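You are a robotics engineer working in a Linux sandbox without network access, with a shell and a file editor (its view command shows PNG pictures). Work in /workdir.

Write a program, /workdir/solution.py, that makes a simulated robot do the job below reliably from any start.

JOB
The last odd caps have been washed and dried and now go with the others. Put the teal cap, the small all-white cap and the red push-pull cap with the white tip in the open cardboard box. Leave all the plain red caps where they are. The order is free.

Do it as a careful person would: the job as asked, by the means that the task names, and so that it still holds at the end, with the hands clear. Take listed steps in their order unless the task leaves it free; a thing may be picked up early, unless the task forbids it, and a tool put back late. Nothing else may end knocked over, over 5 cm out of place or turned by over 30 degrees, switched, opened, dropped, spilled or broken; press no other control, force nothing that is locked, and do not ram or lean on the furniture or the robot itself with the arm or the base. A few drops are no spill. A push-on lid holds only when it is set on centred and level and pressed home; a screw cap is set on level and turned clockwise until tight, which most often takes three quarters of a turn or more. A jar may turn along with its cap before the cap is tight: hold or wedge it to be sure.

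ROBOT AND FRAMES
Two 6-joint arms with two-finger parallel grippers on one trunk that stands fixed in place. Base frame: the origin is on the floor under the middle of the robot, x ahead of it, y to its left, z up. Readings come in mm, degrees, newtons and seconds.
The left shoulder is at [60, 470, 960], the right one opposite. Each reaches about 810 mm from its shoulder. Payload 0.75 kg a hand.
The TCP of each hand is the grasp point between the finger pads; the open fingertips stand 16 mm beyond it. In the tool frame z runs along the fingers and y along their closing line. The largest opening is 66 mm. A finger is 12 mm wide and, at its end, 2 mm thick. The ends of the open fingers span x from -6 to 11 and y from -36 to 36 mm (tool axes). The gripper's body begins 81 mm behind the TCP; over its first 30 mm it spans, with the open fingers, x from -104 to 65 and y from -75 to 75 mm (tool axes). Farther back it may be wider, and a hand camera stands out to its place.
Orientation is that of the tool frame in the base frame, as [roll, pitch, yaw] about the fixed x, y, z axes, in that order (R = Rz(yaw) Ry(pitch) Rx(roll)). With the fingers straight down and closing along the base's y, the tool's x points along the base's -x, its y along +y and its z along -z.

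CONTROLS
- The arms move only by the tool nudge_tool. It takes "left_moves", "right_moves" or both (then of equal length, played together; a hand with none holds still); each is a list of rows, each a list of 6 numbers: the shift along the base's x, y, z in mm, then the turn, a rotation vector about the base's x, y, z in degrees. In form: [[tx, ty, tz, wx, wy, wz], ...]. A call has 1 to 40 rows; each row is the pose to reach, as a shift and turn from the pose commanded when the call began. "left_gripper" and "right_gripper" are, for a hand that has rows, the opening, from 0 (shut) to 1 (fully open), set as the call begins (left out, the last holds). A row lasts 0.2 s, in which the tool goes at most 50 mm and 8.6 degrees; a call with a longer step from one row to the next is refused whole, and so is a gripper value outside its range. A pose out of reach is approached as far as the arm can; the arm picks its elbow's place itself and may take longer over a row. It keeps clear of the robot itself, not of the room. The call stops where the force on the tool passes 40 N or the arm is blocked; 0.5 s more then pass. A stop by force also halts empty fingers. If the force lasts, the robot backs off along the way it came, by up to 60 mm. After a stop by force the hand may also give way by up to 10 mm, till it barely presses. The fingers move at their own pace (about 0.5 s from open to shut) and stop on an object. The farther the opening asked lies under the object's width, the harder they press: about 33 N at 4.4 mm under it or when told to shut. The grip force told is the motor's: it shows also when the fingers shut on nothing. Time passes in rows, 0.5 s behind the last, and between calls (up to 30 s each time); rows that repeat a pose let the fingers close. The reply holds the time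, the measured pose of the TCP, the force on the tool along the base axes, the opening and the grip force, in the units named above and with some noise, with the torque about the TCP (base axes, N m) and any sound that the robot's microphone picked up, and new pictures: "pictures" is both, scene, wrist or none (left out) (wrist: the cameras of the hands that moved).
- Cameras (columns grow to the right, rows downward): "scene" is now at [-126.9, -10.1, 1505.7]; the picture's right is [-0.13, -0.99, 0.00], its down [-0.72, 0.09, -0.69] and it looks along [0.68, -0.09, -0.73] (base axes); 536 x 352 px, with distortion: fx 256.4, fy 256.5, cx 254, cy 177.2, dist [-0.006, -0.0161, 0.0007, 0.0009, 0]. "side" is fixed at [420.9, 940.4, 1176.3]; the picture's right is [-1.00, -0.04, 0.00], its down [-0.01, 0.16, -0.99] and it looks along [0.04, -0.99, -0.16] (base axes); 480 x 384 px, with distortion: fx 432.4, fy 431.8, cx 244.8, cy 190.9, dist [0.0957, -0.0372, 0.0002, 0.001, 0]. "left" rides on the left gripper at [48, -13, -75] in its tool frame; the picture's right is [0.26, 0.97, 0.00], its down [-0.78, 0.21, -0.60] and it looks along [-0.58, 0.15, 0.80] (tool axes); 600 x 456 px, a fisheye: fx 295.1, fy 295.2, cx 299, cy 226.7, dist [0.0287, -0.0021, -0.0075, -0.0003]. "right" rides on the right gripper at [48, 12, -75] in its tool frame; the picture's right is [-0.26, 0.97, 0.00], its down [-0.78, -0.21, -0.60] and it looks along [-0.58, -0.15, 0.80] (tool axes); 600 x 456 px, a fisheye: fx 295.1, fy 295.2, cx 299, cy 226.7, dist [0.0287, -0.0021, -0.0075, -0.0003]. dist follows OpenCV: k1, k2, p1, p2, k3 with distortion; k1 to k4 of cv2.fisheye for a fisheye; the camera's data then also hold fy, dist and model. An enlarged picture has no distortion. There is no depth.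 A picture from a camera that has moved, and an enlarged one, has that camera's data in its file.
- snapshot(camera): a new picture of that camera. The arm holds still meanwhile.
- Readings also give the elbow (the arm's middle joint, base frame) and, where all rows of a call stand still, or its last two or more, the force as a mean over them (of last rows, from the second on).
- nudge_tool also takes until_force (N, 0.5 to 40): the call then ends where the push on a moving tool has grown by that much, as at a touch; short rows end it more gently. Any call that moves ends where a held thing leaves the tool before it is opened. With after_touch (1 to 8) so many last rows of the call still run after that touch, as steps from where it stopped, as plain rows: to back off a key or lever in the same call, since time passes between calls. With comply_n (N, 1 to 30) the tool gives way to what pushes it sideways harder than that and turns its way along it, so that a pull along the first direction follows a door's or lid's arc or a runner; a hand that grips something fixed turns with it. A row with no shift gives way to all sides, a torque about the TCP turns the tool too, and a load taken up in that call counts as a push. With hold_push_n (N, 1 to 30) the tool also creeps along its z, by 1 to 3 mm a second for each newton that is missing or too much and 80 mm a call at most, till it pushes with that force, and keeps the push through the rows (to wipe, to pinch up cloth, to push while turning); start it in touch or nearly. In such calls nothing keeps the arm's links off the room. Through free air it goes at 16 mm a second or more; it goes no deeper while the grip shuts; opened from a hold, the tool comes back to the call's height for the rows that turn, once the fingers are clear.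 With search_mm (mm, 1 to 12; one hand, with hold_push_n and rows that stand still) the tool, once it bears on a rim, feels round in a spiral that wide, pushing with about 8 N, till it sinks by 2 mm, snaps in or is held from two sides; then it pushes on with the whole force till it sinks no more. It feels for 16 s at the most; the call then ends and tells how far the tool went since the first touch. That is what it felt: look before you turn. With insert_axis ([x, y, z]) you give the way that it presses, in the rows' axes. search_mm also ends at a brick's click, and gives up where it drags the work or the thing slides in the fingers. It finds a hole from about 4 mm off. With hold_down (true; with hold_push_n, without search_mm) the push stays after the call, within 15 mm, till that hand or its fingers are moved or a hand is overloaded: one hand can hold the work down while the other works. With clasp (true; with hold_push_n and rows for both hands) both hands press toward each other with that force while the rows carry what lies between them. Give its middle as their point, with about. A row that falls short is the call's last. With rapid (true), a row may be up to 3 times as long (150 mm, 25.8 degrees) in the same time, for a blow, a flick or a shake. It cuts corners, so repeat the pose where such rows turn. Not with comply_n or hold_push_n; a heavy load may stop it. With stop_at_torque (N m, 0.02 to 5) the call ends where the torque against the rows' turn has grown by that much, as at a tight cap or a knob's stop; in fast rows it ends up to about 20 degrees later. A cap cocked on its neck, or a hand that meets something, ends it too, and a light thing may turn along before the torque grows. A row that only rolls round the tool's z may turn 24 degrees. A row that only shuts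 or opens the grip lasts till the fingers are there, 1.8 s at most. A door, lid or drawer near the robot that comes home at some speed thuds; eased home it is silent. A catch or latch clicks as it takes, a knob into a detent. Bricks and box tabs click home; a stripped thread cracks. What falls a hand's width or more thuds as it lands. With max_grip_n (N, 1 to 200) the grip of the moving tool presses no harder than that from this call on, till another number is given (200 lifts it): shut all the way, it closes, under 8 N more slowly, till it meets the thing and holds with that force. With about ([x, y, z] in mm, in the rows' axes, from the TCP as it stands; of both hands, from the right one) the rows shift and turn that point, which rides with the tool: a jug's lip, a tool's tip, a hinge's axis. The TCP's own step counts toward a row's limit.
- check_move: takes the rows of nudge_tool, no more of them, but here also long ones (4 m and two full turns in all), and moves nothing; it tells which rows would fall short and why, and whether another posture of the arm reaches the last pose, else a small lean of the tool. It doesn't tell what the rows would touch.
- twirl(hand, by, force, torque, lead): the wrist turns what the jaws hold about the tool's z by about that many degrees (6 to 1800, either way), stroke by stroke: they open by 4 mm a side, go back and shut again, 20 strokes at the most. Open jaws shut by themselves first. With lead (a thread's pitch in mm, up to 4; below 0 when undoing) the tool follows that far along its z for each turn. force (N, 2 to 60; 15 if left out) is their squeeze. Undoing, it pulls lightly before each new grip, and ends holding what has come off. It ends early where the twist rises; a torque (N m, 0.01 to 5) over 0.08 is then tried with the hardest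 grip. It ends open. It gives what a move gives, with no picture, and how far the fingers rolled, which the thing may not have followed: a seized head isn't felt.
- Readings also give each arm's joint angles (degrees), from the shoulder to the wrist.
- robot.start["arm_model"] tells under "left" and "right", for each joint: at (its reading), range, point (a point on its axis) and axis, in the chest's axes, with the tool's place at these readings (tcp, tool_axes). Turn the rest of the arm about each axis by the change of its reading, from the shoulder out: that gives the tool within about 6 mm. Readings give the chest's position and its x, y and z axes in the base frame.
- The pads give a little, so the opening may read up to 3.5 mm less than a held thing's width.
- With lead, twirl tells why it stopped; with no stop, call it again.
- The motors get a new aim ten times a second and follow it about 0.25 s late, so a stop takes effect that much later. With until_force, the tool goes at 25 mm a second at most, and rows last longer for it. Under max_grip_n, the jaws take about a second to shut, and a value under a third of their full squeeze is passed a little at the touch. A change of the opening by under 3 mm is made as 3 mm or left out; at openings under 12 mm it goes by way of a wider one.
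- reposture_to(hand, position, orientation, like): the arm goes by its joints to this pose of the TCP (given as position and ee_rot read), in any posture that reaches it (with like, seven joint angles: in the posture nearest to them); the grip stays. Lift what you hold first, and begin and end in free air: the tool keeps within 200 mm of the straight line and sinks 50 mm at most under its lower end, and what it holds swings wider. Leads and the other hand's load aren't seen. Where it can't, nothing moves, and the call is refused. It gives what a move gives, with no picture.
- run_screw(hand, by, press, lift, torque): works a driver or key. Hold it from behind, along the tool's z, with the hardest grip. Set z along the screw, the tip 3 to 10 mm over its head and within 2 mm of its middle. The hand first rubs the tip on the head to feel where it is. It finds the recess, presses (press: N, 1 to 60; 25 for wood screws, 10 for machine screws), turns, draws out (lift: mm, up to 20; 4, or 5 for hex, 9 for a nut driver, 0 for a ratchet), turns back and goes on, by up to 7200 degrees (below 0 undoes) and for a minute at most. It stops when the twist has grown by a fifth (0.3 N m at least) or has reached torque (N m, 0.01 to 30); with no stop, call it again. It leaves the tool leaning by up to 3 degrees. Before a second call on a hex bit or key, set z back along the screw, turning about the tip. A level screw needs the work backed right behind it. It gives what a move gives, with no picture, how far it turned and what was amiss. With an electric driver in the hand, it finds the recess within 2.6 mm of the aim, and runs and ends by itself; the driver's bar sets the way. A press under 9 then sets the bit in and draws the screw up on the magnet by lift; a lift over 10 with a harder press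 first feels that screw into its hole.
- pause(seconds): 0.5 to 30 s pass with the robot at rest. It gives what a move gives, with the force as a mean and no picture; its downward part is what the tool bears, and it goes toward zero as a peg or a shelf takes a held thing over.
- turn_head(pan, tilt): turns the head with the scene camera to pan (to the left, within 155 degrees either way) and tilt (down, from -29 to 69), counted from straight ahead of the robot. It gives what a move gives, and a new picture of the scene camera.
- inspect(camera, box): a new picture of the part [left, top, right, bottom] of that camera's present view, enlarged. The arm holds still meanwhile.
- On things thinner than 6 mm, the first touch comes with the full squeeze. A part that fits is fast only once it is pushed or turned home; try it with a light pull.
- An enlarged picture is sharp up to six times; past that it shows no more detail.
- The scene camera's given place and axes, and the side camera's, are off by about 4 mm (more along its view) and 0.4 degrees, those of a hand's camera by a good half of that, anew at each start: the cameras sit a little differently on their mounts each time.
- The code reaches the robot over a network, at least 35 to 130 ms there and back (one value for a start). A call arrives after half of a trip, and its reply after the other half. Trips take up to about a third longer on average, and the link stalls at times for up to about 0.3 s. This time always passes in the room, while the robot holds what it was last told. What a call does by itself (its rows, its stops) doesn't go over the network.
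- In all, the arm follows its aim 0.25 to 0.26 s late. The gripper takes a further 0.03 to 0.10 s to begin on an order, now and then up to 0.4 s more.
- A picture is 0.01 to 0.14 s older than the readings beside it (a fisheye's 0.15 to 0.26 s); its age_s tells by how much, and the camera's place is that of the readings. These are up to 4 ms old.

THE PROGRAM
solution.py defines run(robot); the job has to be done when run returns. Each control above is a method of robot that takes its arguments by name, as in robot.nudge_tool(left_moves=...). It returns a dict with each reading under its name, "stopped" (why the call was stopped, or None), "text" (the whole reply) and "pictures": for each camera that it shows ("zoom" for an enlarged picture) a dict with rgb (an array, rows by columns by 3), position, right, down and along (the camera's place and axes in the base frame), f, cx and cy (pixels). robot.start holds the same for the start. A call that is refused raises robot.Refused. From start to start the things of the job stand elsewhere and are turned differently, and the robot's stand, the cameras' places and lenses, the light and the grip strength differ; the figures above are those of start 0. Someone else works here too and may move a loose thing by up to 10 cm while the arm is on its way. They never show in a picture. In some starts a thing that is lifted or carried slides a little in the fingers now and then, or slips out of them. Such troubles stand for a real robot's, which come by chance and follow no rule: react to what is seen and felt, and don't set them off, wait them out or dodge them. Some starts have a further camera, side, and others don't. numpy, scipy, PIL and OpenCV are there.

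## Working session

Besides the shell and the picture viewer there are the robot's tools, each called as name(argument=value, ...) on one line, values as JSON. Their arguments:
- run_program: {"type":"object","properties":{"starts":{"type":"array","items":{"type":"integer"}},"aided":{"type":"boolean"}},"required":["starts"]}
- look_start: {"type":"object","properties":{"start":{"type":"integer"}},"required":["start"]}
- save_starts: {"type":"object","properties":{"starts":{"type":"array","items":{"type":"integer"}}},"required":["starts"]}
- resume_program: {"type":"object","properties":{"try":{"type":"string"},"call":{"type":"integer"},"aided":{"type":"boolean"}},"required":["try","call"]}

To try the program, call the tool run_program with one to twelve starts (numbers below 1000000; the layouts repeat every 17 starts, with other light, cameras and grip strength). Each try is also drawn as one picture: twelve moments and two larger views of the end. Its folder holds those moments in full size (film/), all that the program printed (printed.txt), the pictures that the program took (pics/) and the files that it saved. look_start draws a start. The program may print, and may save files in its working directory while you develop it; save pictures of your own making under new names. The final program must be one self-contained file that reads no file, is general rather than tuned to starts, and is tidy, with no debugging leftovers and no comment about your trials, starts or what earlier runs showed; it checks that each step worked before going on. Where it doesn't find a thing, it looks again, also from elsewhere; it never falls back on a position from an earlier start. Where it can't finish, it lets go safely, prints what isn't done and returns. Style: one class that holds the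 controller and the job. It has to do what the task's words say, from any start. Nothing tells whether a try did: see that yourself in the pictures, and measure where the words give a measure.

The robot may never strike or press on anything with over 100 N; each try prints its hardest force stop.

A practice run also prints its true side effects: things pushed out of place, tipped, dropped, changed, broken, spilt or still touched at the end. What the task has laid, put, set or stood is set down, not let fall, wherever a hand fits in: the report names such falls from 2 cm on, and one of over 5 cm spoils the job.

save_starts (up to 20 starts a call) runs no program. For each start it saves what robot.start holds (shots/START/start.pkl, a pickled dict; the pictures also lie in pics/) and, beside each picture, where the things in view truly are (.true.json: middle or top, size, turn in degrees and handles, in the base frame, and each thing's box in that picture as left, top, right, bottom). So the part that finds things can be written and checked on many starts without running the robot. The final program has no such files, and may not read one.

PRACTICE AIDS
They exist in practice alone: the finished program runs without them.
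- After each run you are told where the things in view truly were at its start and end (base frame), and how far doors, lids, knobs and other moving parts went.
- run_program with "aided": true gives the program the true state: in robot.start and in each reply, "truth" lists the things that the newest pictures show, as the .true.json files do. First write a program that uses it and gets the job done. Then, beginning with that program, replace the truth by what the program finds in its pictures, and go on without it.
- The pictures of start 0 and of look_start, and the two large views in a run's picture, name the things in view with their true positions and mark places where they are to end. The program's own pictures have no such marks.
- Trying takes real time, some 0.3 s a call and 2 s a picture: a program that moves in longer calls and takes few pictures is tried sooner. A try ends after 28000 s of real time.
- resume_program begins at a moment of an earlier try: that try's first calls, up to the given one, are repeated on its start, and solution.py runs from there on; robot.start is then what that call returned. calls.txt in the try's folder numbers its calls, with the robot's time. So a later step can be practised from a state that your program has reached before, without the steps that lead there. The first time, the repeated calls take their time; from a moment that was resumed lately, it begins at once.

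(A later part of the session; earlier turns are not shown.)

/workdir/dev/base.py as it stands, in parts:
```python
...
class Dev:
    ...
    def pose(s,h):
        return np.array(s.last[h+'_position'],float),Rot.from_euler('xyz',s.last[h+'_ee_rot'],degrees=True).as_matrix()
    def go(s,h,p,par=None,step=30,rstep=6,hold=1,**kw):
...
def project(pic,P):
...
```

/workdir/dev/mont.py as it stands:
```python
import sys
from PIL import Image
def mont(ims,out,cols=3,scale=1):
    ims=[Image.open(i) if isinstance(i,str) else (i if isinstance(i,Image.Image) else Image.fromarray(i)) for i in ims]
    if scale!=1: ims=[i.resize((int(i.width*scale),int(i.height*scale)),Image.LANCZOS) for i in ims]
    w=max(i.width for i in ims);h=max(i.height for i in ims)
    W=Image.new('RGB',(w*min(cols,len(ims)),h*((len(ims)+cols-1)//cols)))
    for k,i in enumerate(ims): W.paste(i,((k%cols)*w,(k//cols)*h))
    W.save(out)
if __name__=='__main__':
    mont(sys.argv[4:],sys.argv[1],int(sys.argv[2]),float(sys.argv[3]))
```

run_program(starts=[0,4,13], aided=true)

```text
start 0: the program ran to its end; ended at 36 s after 29 calls; force stops 0; side effects: none; picture: runs/006_start0/film.png
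truly, at the start (base frame, mm): brown bottle cap middle [430.0, 90.0, 728.0], turned -180.0 degrees; cardboard box middle [601.0, 5.0, 867.0], turned 180.0 degrees; washed bottle cap middle [392.0, -48.0, 730.0], turned -135.0 degrees; push-pull cap middle [447.0, -105.0, 739.0], turned -162.0 degrees
truly, at the end (base frame, mm): brown bottle cap middle [430.0, 90.0, 728.0], turned -180.0 degrees; cardboard box middle [601.0, 5.0, 867.0], turned 180.0 degrees; washed bottle cap middle [392.0, -48.0, 730.0], turned -135.0 degrees; push-pull cap middle [447.0, -105.0, 739.0], turned -162.0 degrees; marked box flap middle [524.0, 19.0, 955.0], turned to -0.0 degrees (shut 75.0, open 170.0); dried bottle cap middle [480.0, -270.0, 730.0], turned 180.0 degrees; back box flap middle [614.0, -105.0, 962.0], turned to -0.0 degrees (shut 75.0, open 170.0); front box flap middle [616.0, 140.0, 962.0], turned to -0.0 degrees (shut 75.0, open 170.0); outer box flap middle [726.0, -8.0, 958.0], turned to -0.0 degrees (shut 250.0, open 0.0); rag middle [614.0, 203.0, 740.0], its own corners [[590.0, 183.0, 721.0], [485.0, 181.0, 721.0], [584.0, 165.0, 763.0], [743.0, 171.0, 721.0]], 18% lying open; small bottle middle [670.0, -421.0, 772.0], turned -180.0 degrees
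truly, parts that move: back box flap turns from 75 (shut) to 170 (open) degrees: -0 at the start, -0 to -0 on the way, -0 at the end; marked box flap turns from 75 (shut) to 170 (open) degrees: -0 at the start, -0 to -0 on the way, -0 at the end; outer box flap turns from 250 (shut) to 0 (open) degrees: -0 at the start, -0 to -0 on the way, -0 at the end; front box flap turns from 75 (shut) to 170 (open) degrees: -0 at the start, -0 to -0 on the way, -0 at the end
0.5  0.5  0.5] moved [ 0.7  -0.47 -0.77  1.29  0.84  0.09] lag [-0.18 -1.85 -1.24  1.35  0.28 -1.45] 
dq [ 0.5 -0.5 -0.5  0.5  0.5  0.5] moved [ 0.38 -0.6  -0.26  0.31  0.25  0.14] lag [-0.06 -1.74 -1.49  1.54  0.53 -1.09] 
dq [ 0. -0. -0.  0.  0.  0.] moved [-0.01 -0.05 -0.03  0.   -0.07 -0.04] lag [-0.05 -1.69 -1.46  1.53  0.6  -1.05] 
dq [-0.5  0.5  0.5 -0.5 -0.5 -0.5] moved [-0.16  0.   -0.06 -0.74 -0.08  0.39] lag [-0.39 -1.19 -0.9   1.78  0.18 -1.94] 
dq [-0.5  0.5  0.5 -0.5 -0.5 -0.5] moved [-0.51 -0.03  0.05  0.4  -0.13 -1.28] lag [-0.39 -0.66 -0.44  0.88 -0.19 -1.16] 
dq [-0.5  0.5  0.5 -0.5 -0.5 -0.5] moved [-0.52 -0.01  0.54 -1.16 -0.78 -0.07] lag [-0.37 -0.15 -0.49  1.54  0.08 -1.58] 
dq [-0.5  0.5  0.5 -0.5 -0.5 -0.5] moved [-0.59  0.04  0.57 -0.74 -0.74 -0.11] lag [-0.28  0.31 -0.56  1.78  0.32 -1.97] 
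dq [-0.5  0.5  0.5 -0.5 -0.5 -0.5] moved [-0.53  0.23  0.44  0.39 -0.23 -1.37] lag [-0.25  0.58 -0.5   0.89  0.06 -1.11] 
dq [-0.5  0.5  0.5 -0.5 -0.5 -0.5] moved [-0.26  0.66  0.35 -0.95 -0.33 -0.03] lag [-0.49  0.42 -0.35  1.34 -0.12 -1.57] 
dq [-1.  1.  1. -1. -1. -1.] moved [-1.24  0.95  1.19 -1.11 -1.33 -0.89] lag [-0.25  0.47 -0.54  1.46  0.21 -1.69] 
dq [-1.  1.  1. -1. -1. -1.] moved [-0.99  1.05  0.92 -1.06 -0.91 -1.05] lag [-0.26  0.42 -0.46  1.52  0.12 -1.64] 
dq [ 0. -0. -0.  0.  0.  0.] moved [ 0.01  0.06  0.06 -0.33 -0.    0.33] lag [-0.27  0.36 -0.51  1.84  0.13 -1.97] 
dq [ 0.5 -0.5 -0.5  0.5  0.5  0.5] moved [ 0.25  0.02  0.02  1.02  0.09 -0.29] lag [-0.02 -0.15 -1.04  1.32  0.54 -1.18] 
dq [ 0.5 -0.5 -0.5  0.5  0.5  0.5] moved [ 0.55 -0.04 -0.28  0.77  0.78  0.22] lag [-0.06 -0.62 -1.26  1.05  0.26 -0.9 ] 
dq [ 0.5 -0.5 -0.5  0.5  0.5  0.5] moved [ 0.36  0.02 -0.42  0.7   0.4   0.19] lag [ 0.08 -1.14 -1.34  0.86  0.36 -0.59] 
dq [ 0.5 -0.5 -0.5  0.5  0.5  0.5] moved [ 0.58 -0.03 -0.44 -0.56  0.31  1.77] lag [-0.   -1.61 -1.4   1.92  0.54 -1.86] 
dq [ 0.5 -0.5 -0.5  0.5  0.5  0.5] moved [ 0.71 -0.3  -0.61  0.39  0.81  0.65] lag [-0.22 -1.81 -1.29  2.02  0.24 -2.02] 
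dq [ 0.5 -0.5 -0.5  0.5  0.5  0.5] moved [ 0.38 -0.68 -0.35  0.85  0.29 -0.02] lag [-0.1  -1.63 -1.43  1.67  0.45 -1.5 ] 
dq [ 1. -1. -1.  1.  1.  1.] moved [ 0.9  -0.84 -1.25  1.67  1.15  0.55] lag [ 0.01 -1.78 -1.19  1.    0.3  -1.05] 
dq [-3.  3.  3. -3. -3. -3.] moved [-2.52  0.71  2.18 -3.6  -2.47 -2.25] lag [-0.48  0.51 -0.36  1.61 -0.23 -1.81] 
dq [ 3. -3. -3.  3.  3.  3.] moved [ 2.51 -0.95 -1.82  3.58  2.16  1.94] lag [ 0.01 -1.54 -1.55  1.02  0.61 -0.74]

start 4: the program ran to its end; ended at 35 s after 29 calls; force stops 0; side effects: none; picture: runs/006_start4/film.png
truly, at the start (base frame, mm): brown bottle cap middle [380.0, 90.0, 728.0], turned -180.0 degrees; cardboard box middle [551.0, 5.0, 867.0], turned 180.0 degrees; washed bottle cap middle [403.0, -105.0, 730.0], turned 180.0 degrees; push-pull cap middle [338.0, -99.0, 739.0], turned 150.0 degrees
truly, at the end (base frame, mm): brown bottle cap middle [380.0, 90.0, 728.0], turned -180.0 degrees; cardboard box middle [551.0, 5.0, 867.0], turned 180.0 degrees; washed bottle cap middle [403.0, -105.0, 730.0], turned 180.0 degrees; push-pull cap middle [338.0, -99.0, 739.0], turned 150.0 degrees; marked box flap middle [474.0, 19.0, 955.0], turned to -0.0 degrees (shut 75.0, open 170.0); back box flap middle [564.0, -105.0, 962.0], turned to -0.0 degrees (shut 75.0, open 170.0); dried bottle cap middle [430.0, -270.0, 730.0], turned 180.0 degrees; front box flap middle [566.0, 140.0, 962.0], turned to -0.0 degrees (shut 75.0, open 170.0); outer box flap middle [676.0, -8.0, 958.0], turned to -0.0 degrees (shut 250.0, open 0.0); rag middle [564.0, 203.0, 740.0], its own corners [[540.0, 183.0, 721.0], [435.0, 181.0, 721.0], [534.0, 165.0, 763.0], [693.0, 171.0, 721.0]],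 18% lying open; small bottle middle [620.0, -421.0, 772.0], turned -180.0 degrees; washed bottle cap middle [783.0, -11.0, 879.0], turned -171.0 degrees; green bucket handle middle [749.0, 97.0, 875.0], turned to -0.0 degrees (shut 0.0, open 256.0); rinse bucket middle [798.0, -194.0, 840.0], turned 52.0 degrees; washed bottle cap middle [812.0, -17.0, 875.0], turned -20.0 degrees; washed bottle cap middle [810.0, 10.0, 876.0], turned 40.0 degrees
truly, parts that move: back box flap turns from 75 (shut) to 170 (open) degrees: -0 at the start, -0 to -0 on the way, -0 at the end; marked box flap turns from 75 (shut) to 170 (open) degrees: -0 at the start, -0 to -0 on the way, -0 at the end; outer box flap turns from 250 (shut) to 0 (open) degrees: -0 at the start, -0 to -0 on the way, -0 at the end; front box flap turns from 75 (shut) to 170 (open) degrees: -0 at the start, -0 to -0 on the way, -0 at the end; green bucket handle turns from 0 (shut) to 256 (open) degrees: -0 at the start, -0 to -0 on the way, -0 at the end
0.5  0.5  0.5] moved [ 0.49 -0.64 -0.49  0.63  0.6   0.33] lag [-0.3  -1.91 -1.27  1.86  0.45 -1.93] 
dq [ 0.5 -0.5 -0.5  0.5  0.5  0.5] moved [ 0.32 -0.53 -0.55  0.73  0.81  0.2 ] lag [-0.12 -1.88 -1.22  1.63  0.14 -1.63] 
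dq [ 0. -0. -0.  0.  0.  0.] moved [-0.02 -0.09 -0.06  0.27  0.03 -0.29] lag [-0.11 -1.79 -1.16  1.36  0.11 -1.34] 
dq [-0.5  0.5  0.5 -0.5 -0.5 -0.5] moved [-0.27 -0.01 -0.05 -0.27 -0.2  -0.2 ] lag [-0.34 -1.27 -0.61  1.13 -0.19 -1.64] 
dq [-0.5  0.5  0.5 -0.5 -0.5 -0.5] moved [-0.25 -0.02  0.31 -1.15 -0.54 -0.19] lag [-0.58 -0.76 -0.43  1.78 -0.15 -1.95] 
dq [-0.5  0.5  0.5 -0.5 -0.5 -0.5] moved [-0.68  0.06  0.14  0.44 -0.27 -1.33] lag [-0.4  -0.32 -0.06  0.84 -0.38 -1.12] 
dq [-0.5  0.5  0.5 -0.5 -0.5 -0.5] moved [-0.72 -0.07  0.67 -0.26 -0.82 -0.66] lag [-0.18  0.25 -0.23  0.6  -0.06 -0.96] 
dq [-0.5  0.5  0.5 -0.5 -0.5 -0.5] moved [-0.25  0.52  0.39 -1.11 -0.16  0.01] lag [-0.43  0.23 -0.12  1.21 -0.4  -1.47] 
dq [-0.5  0.5  0.5 -0.5 -0.5 -0.5] moved [-0.59  0.23  0.92 -0.65 -1.12 -0.56] lag [-0.34  0.5  -0.54  1.37  0.22 -1.4 ] 
dq [-1.  1.  1. -1. -1. -1.] moved [-0.7   0.92  1.03 -1.74 -0.47 -0.05] lag [-0.65  0.59 -0.58  2.11 -0.32 -2.36] 
dq [-1.  1.  1. -1. -1. -1.] moved [-1.17  0.95  1.32 -0.98 -1.66 -0.78] lag [-0.47  0.64 -0.89  2.09  0.35 -2.58] 
dq [ 0. -0. -0.  0.  0.  0.] moved [ 0.01  0.05 -0.02  0.04  0.12 -0.02] lag [-0.48  0.59 -0.87  2.05  0.22 -2.55] 
dq [ 0.5 -0.5 -0.5  0.5  0.5  0.5] moved [ 0.4   0.08 -0.02 -0.41  0.12  1.26] lag [-0.38  0.   -1.35  2.96  0.6  -3.31] 
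dq [ 0.5 -0.5 -0.5  0.5  0.5  0.5] moved [ 0.29 -0.04 -0.39  1.14  0.23 -0.47] lag [-0.17 -0.45 -1.46  2.32  0.87 -2.34] 
dq [ 0.5 -0.5 -0.5  0.5  0.5  0.5] moved [ 0.56 -0.03 -0.58  0.28  0.82  0.78] lag [-0.24 -0.93 -1.38  2.53  0.56 -2.61] 
dq [ 0.5 -0.5 -0.5  0.5  0.5  0.5] moved [ 0.51 -0.   -0.51  0.44  0.55  0.44] lag [-0.25 -1.42 -1.36  2.59  0.51 -2.55] 
dq [ 0.5 -0.5 -0.5  0.5  0.5  0.5] moved [ 0.42 -0.04 -0.53  1.09  0.34  0.1 ] lag [-0.17 -1.89 -1.34  2.    0.67 -2.15] 
dq [ 0.5 -0.5 -0.5  0.5  0.5  0.5] moved [ 0.6  -0.35 -0.72  0.36  1.07  0.55] lag [-0.28 -2.04 -1.12  2.14  0.11 -2.2 ] 
dq [ 1. -1. -1.  1.  1.  1.] moved [ 0.75 -0.96 -1.06  2.01  0.64 -0.05] lag [-0.02 -2.08 -1.06  1.13  0.47 -1.15] 
dq [-3.  3.  3. -3. -3. -3.] moved [-2.85  0.74  2.32 -3.5  -2.65 -2.32] lag [-0.18  0.19 -0.38  1.63  0.12 -1.82] 
dq [ 3. -3. -3.  3.  3.  3.] moved [ 2.96 -0.66 -2.25  3.21  2.63  2.63] lag [-0.14 -2.15 -1.13  1.42  0.49 -1.45]

start 13: the program ran to its end; ended at 38 s after 29 calls; force stops 0; side effects: none; picture: runs/006_start13/film.png
truly, at the start (base frame, mm): brown bottle cap middle [430.0, 140.0, 728.0], turned -180.0 degrees; cardboard box middle [601.0, 55.0, 867.0], turned 180.0 degrees; washed bottle cap middle [444.0, 1.0, 730.0], turned 107.0 degrees; push-pull cap middle [392.0, -49.0, 739.0], turned -168.0 degrees; front box flap middle [616.0, 190.0, 962.0], turned to -0.0 degrees (shut 75.0, open 170.0)
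truly, at the end (base frame, mm): brown bottle cap middle [430.0, 140.0, 728.0], turned -180.0 degrees; cardboard box middle [601.0, 55.0, 867.0], turned 180.0 degrees; washed bottle cap middle [444.0, 1.0, 730.0], turned 107.0 degrees; push-pull cap middle [392.0, -49.0, 739.0], turned -168.0 degrees; dried bottle cap middle [480.0, -220.0, 730.0], turned 180.0 degrees; marked box flap middle [524.0, 69.0, 955.0], turned to -0.0 degrees (shut 75.0, open 170.0); back box flap middle [614.0, -55.0, 962.0], turned to -0.0 degrees (shut 75.0, open 170.0); outer box flap middle [726.0, 42.0, 958.0], turned to -0.0 degrees (shut 250.0, open 0.0); front box flap middle [616.0, 190.0, 962.0], turned to -0.0 degrees (shut 75.0, open 170.0); small bottle middle [670.0, -371.0, 772.0], turned -180.0 degrees; rag middle [614.0, 253.0, 740.0], its own corners [[590.0, 233.0, 721.0], [485.0, 231.0, 721.0], [584.0, 215.0, 763.0], [743.0, 221.0, 721.0]], 18% lying open; small bottle middle [672.0, -444.0, 772.0], turned -100.0 degrees
truly, parts that move: front box flap turns from 75 (shut) to 170 (open) degrees: -0 at the start, -0 to -0 on the way, -0 at the end; back box flap turns from 75 (shut) to 170 (open) degrees: -0 at the start, -0 to -0 on the way, -0 at the end; marked box flap turns from 75 (shut) to 170 (open) degrees: -0 at the start, -0 to -0 on the way, -0 at the end; outer box flap turns from 250 (shut) to 0 (open) degrees: -0 at the start, -0 to -0 on the way, -0 at the end
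0.5  0.5  0.5] moved [ 0.39 -0.59 -0.46  0.89  0.5  -0.05] lag [-0.02 -1.94 -1.05  1.16  0.22 -1.03] 
dq [ 0.5 -0.5 -0.5  0.5  0.5  0.5] moved [ 0.69 -0.48 -0.42  0.02  0.52  1.34] lag [-0.21 -1.97 -1.13  1.63  0.2  -1.87] 
dq [ 0. -0. -0.  0.  0.  0.] moved [-0.02 -0.06 -0.08  0.27  0.03 -0.29] lag [-0.19 -1.91 -1.04  1.36  0.17 -1.58] 
dq [-0.5  0.5  0.5 -0.5 -0.5 -0.5] moved [-0.12 -0.01 -0.05 -0.92 -0.23  0.05] lag [-0.57 -1.4  -0.5   1.79 -0.1  -2.13] 
dq [-0.5  0.5  0.5 -0.5 -0.5 -0.5] moved [-0.67 -0.04  0.43  0.54 -0.65 -1.45] lag [-0.39 -0.87 -0.43  0.75  0.05 -1.19] 
dq [-0.5  0.5  0.5 -0.5 -0.5 -0.5] moved [-0.46 -0.    0.47 -1.05 -0.56 -0.13] lag [-0.43 -0.37 -0.4   1.3   0.11 -1.55] 
dq [-0.5  0.5  0.5 -0.5 -0.5 -0.5] moved [-0.69 -0.05  0.46  0.04 -0.5  -1.1 ] lag [-0.25  0.18 -0.36  0.76  0.11 -0.95] 
dq [-0.5  0.5  0.5 -0.5 -0.5 -0.5] moved [-0.34  0.15  0.64 -1.36 -0.43  0.44] lag [-0.4   0.52 -0.5   1.62  0.05 -1.89] 
dq [-0.5  0.5  0.5 -0.5 -0.5 -0.5] moved [-0.56  0.74  0.13  0.05 -0.36 -1.13] lag [-0.34  0.28 -0.12  1.06 -0.09 -1.26] 
dq [-1.  1.  1. -1. -1. -1.] moved [-0.93  0.92  1.07 -1.14 -0.9  -0.53] lag [-0.42  0.36 -0.2   1.21 -0.19 -1.73] 
dq [-1.  1.  1. -1. -1. -1.] moved [-1.04  0.82  1.27 -1.   -1.3  -1.39] lag [-0.37  0.54 -0.46  1.21  0.11 -1.34] 
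dq [ 0. -0. -0.  0.  0.  0.] moved [-0.04  0.01  0.01  0.22  0.02 -0.23] lag [-0.34  0.53 -0.47  0.99  0.08 -1.11] 
dq [ 0.5 -0.5 -0.5  0.5  0.5  0.5] moved [ 0.16 -0.02 -0.   -0.16  0.31  0.97] lag [ 0.    0.05 -0.97  1.65  0.27 -1.58] 
dq [ 0.5 -0.5 -0.5  0.5  0.5  0.5] moved [ 0.63  0.06 -0.15  0.08  0.26  1.23] lag [-0.13 -0.51 -1.32  2.07  0.51 -2.31] 
dq [ 0.5 -0.5 -0.5  0.5  0.5  0.5] moved [ 0.36  0.01 -0.35  0.9   0.35 -0.08] lag [ 0.02 -1.02 -1.48  1.67  0.65 -1.74] 
dq [ 0.5 -0.5 -0.5  0.5  0.5  0.5] moved [ 0.61 -0.03 -0.66  0.3   0.72  0.53] lag [-0.1  -1.49 -1.32  1.87  0.44 -1.77] 
dq [ 0.5 -0.5 -0.5  0.5  0.5  0.5] moved [ 0.48 -0.04 -0.84  1.13  0.84 -0.04] lag [-0.07 -1.95 -0.98  1.24  0.1  -1.23] 
dq [ 0.5 -0.5 -0.5  0.5  0.5  0.5] moved [ 0.43 -0.67 -0.32  1.02  0.28 -0.19] lag [-0.   -1.78 -1.16  0.72  0.32 -0.54] 
dq [ 1. -1. -1.  1.  1.  1.] moved [ 0.92 -0.95 -0.77  0.32  0.73  1.68] lag [ 0.08 -1.83 -1.39  1.39  0.59 -1.22] 
dq [-3.  3.  3. -3. -3. -3.] moved [-2.62  0.71  1.93 -2.51 -2.24 -3.21] lag [-0.3   0.46 -0.32  0.9  -0.17 -1.01] 
dq [ 3. -3. -3.  3.  3.  3.] moved [ 2.8  -1.07 -1.85  2.7   2.74  3.22] lag [-0.1  -1.47 -1.46  1.2   0.09 -1.23]
```

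```bash
cd /workdir; ls runs
```

```text
002_start0
003_start0
004_start0
005_start0
006_start0
006_start13
006_start4
```

```bash
cd /workdir && python3 dev/mont.py pics/a.png 2 1.8 runs/006_start0/pics/00[1-9]_zoom.png runs/006_start4/pics/00[1-9]_zoom.png; ls runs/006_start0/pics/
```

```text
000_left.json
000_left.png
000_right.json
000_right.png
000_scene.json
000_scene.png
000_side.json
000_side.png
003_zoom.json
003_zoom.png
004_zoom.json
004_zoom.png
```

View /workdir/pics/a.png

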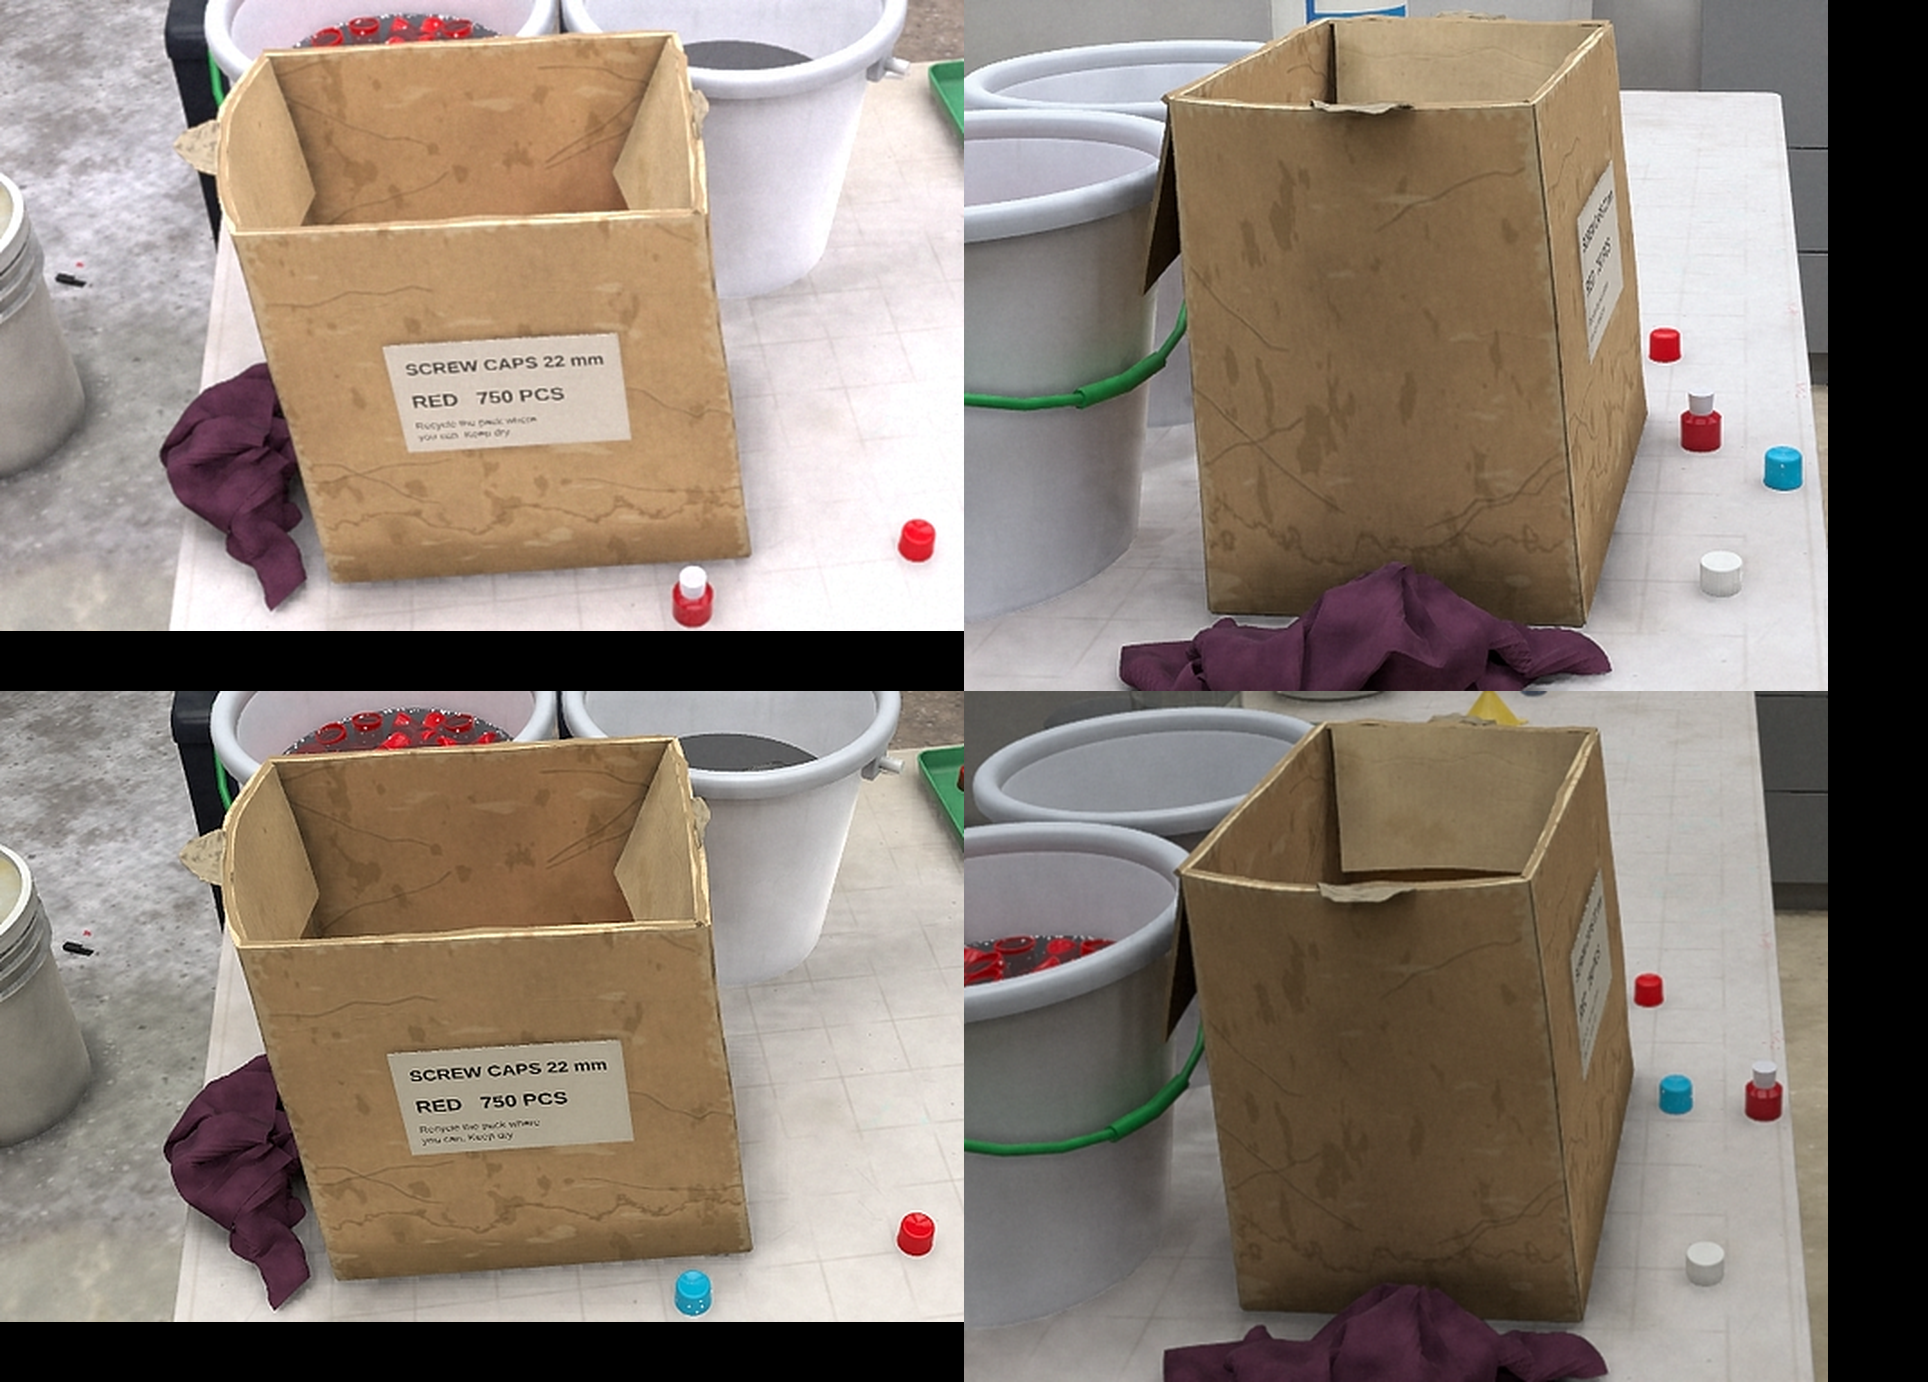

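```bash
cd /workdir && python3 - <<'E'
import sys; sys.path.insert(0,'dev')
from base import *
from scipy.optimize import least_squares
obs={
(0,0):dict(BFL=(333,583),BFR=(751,555),TFL=(234,232),TFR=(706,209),TBL=(265,54),TBR=(678,32),red=(917,540),pp=(692,576)),
(0,1):dict(BFL=(1586,625),BFR=(1648,414),BBL=(1209,613),TFL=(1536,103),TFR=(1614,21),TBL=(1164,97),TBR=(1327,18),red=(1665,344),teal=(1783,468),white=(1721,574)),
(4,0):dict(BFL=(336,1280),BFR=(753,1249),TFL=(241,945),TFR=(710,920),TBL=(270,758),TBR=(680,736),red=(916,1234),teal=(693,1292)),
(4,1):dict(BFL=(1584,1321),BFR=(1635,1075),BBL=(1241,1308),TFL=(1531,880),TFR=(1599,729),TBL=(1179,871),TBR=(1323,722),red=(1649,990),teal=(1676,1094),white=(1705,1263))}
B={0:np.array([601,5,720.]),4:np.array([551,5,720.])}
K={0:dict(red=(480,-270,730),pp=(447,-105,758),teal=(392,-48,730),white=(430,90,728)),4:dict(red=(430,-270,730),teal=(403,-105,730),white=(380,90,728))}
names=['BFL','BFR','BBL','TFL','TFR','TBL','TBR']
pics={(s,i):pickle.load(open(f'runs/006_start{s}/log.pkl','rb'))[i]['pic'] for s,i in obs}
def res(x):
    P=x[:21].reshape(7,3); out=[]
    for k,((s,i),o) in enumerate(obs.items()):
        e=x[21+6*k:27+6*k]; p=dict(pics[s,i]); R=Rot.from_rotvec(e[3:],degrees=True).as_matrix()
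        p['position']=p['position']+e[:3]
        for a in('right','down','along'): p[a]=R@p[a]
        out+=list(e[:3]/3)+list(e[3:]/.3)
        for n,uv in o.items():
            X=B[s]+P[names.index(n)] if n in names else K[s][n]
            out+=list((project(p,X)[0]-(np.array(uv)-[964*i,691*(s>0)])/1.8+.3)/.7)
    out+=list(P[:3,2]*2)
    return out
x0=np.r_[np.array([[-100,140,0],[-100,-140,0],[100,140,0],[-90,140,290],[-90,-140,290],[100,140,290],[100,-140,290]]).ravel(),np.zeros(24)]
r=least_squares(res,x0); print(r.cost)
for n,p in zip(names,r.x[:21].reshape(7,3)): print(n,p)
print(r.x[21:].reshape(4,6))
E
```

```text
24.51160953617769
BFL [-99.4 133.1   0.6]
BFR [-113.4 -158.5   -0. ]
BBL [107.2 129.7  -0.1]
TFL [-74.7 139.5 288.1]
TFR [ -91.3 -123.8  290. ]
TBL [116.9 135.  286.3]
TBR [ 104.6 -135.2  287. ]
[[-1.2 -1.2 -4.2  0.2  0.1 -0.1]
 [-1.1 -0.  -1.8  0.2  0.5  0.1]
 [-2.2  1.5  1.8 -0.  -0.1 -0. ]
 [ 1.1  3.1 -2.6 -0.1  0.4 -0. ]]
```

```bash
cd /workdir && cat runs/003_start0/pics/016_zoom.json; echo; cat runs/003_start0/pics/014_right.json; echo; python3 - <<'E'
import sys; sys.path.insert(0,'dev')
from base import *
from mont import mont
import cv2
ims=[]
for s in (0,2,3,4,7,9,11,16):
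    d=pickle.load(open(f'shots/{s}/start.pkl','rb')); p=d['pictures']['right']
    R=Rot.from_euler('xyz',d['right_ee_rot'],degrees=True).as_matrix(); t=np.array(d['right_position'])
    print(s,p['rgb'].shape,p['f'],p['cx'],p['cy'],p['dist'],R.T@(p['position']-t),np.round(R.T@p['along']*100))
    im=cv2.resize(p['rgb'],None,fx=3,fy=3,interpolation=cv2.INTER_CUBIC)
    for x in(-6,0,6):
        for y in(-33,33):
            for z in (0,16):
                u,v=(project(p,t+R@[x,y,z])[0]+.5)*3
                cv2.circle(im,(int(u),int(v)),3,(0,255,0) if z else (255,255,0),-1)
    ims.append(im[350:750,500:1400])
mont(ims,'pics/a.png',2)
E
```

```text
{"position": [548.9, -44.2, 1179.0], "right": [0.6828, -0.7271, 0.0714], "down": [-0.7047, -0.6812, -0.1986], "along": [0.193, 0.0852, -0.9774], "f": 474.4, "cx": 297.4, "cy": 429.5, "age_s": 0.22}
{"position": [548.9, -44.2, 1179.0], "right": [0.6828, -0.7271, 0.0714], "down": [-0.7047, -0.6812, -0.1985], "along": [0.1929, 0.0852, -0.9775], "f": 295.1, "cx": 299.0, "cy": 226.7, "fy": 295.2, "dist": [0.0287, -0.0021, -0.0075, -0.0003], "model": "fisheye", "age_s": 0.198}
0 (456, 600, 3) 295.1 299.0 226.7 [ 0. -0. -0. -0.] [ 48.1  11.7 -75.1] [-58. -15.  80.]
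2 (456, 600, 3) 295.1 299.0 226.7 [ 0. -0. -0. -0.] [ 48.   12.2 -75.2] [-58. -15.  80.]
3 (456, 600, 3) 295.1 299.0 226.7 [ 0. -0. -0. -0.] [ 48.   12.2 -75. ] [-58. -15.  80.]
4 (456, 600, 3) 295.1 299.0 226.7 [ 0. -0. -0. -0.] [ 48.1  12.2 -75. ] [-58. -15.  80.]
7 (456, 600, 3) 295.1 299.0 226.7 [ 0. -0. -0. -0.] [ 46.9  12.2 -75.1] [-58. -15.  80.]
9 (456, 600, 3) 295.1 299.0 226.7 [ 0. -0. -0. -0.] [ 47.6  13.6 -74.9] [-58. -15.  80.]
11 (456, 600, 3) 295.1 299.0 226.7 [ 0. -0. -0. -0.] [ 48.2  13.1 -75.1] [-58. -15.  80.]
16 (456, 600, 3) 295.1 299.0 226.7 [ 0. -0. -0. -0.] [ 47.3  13.5 -75. ] [-58. -15.  80.]
```

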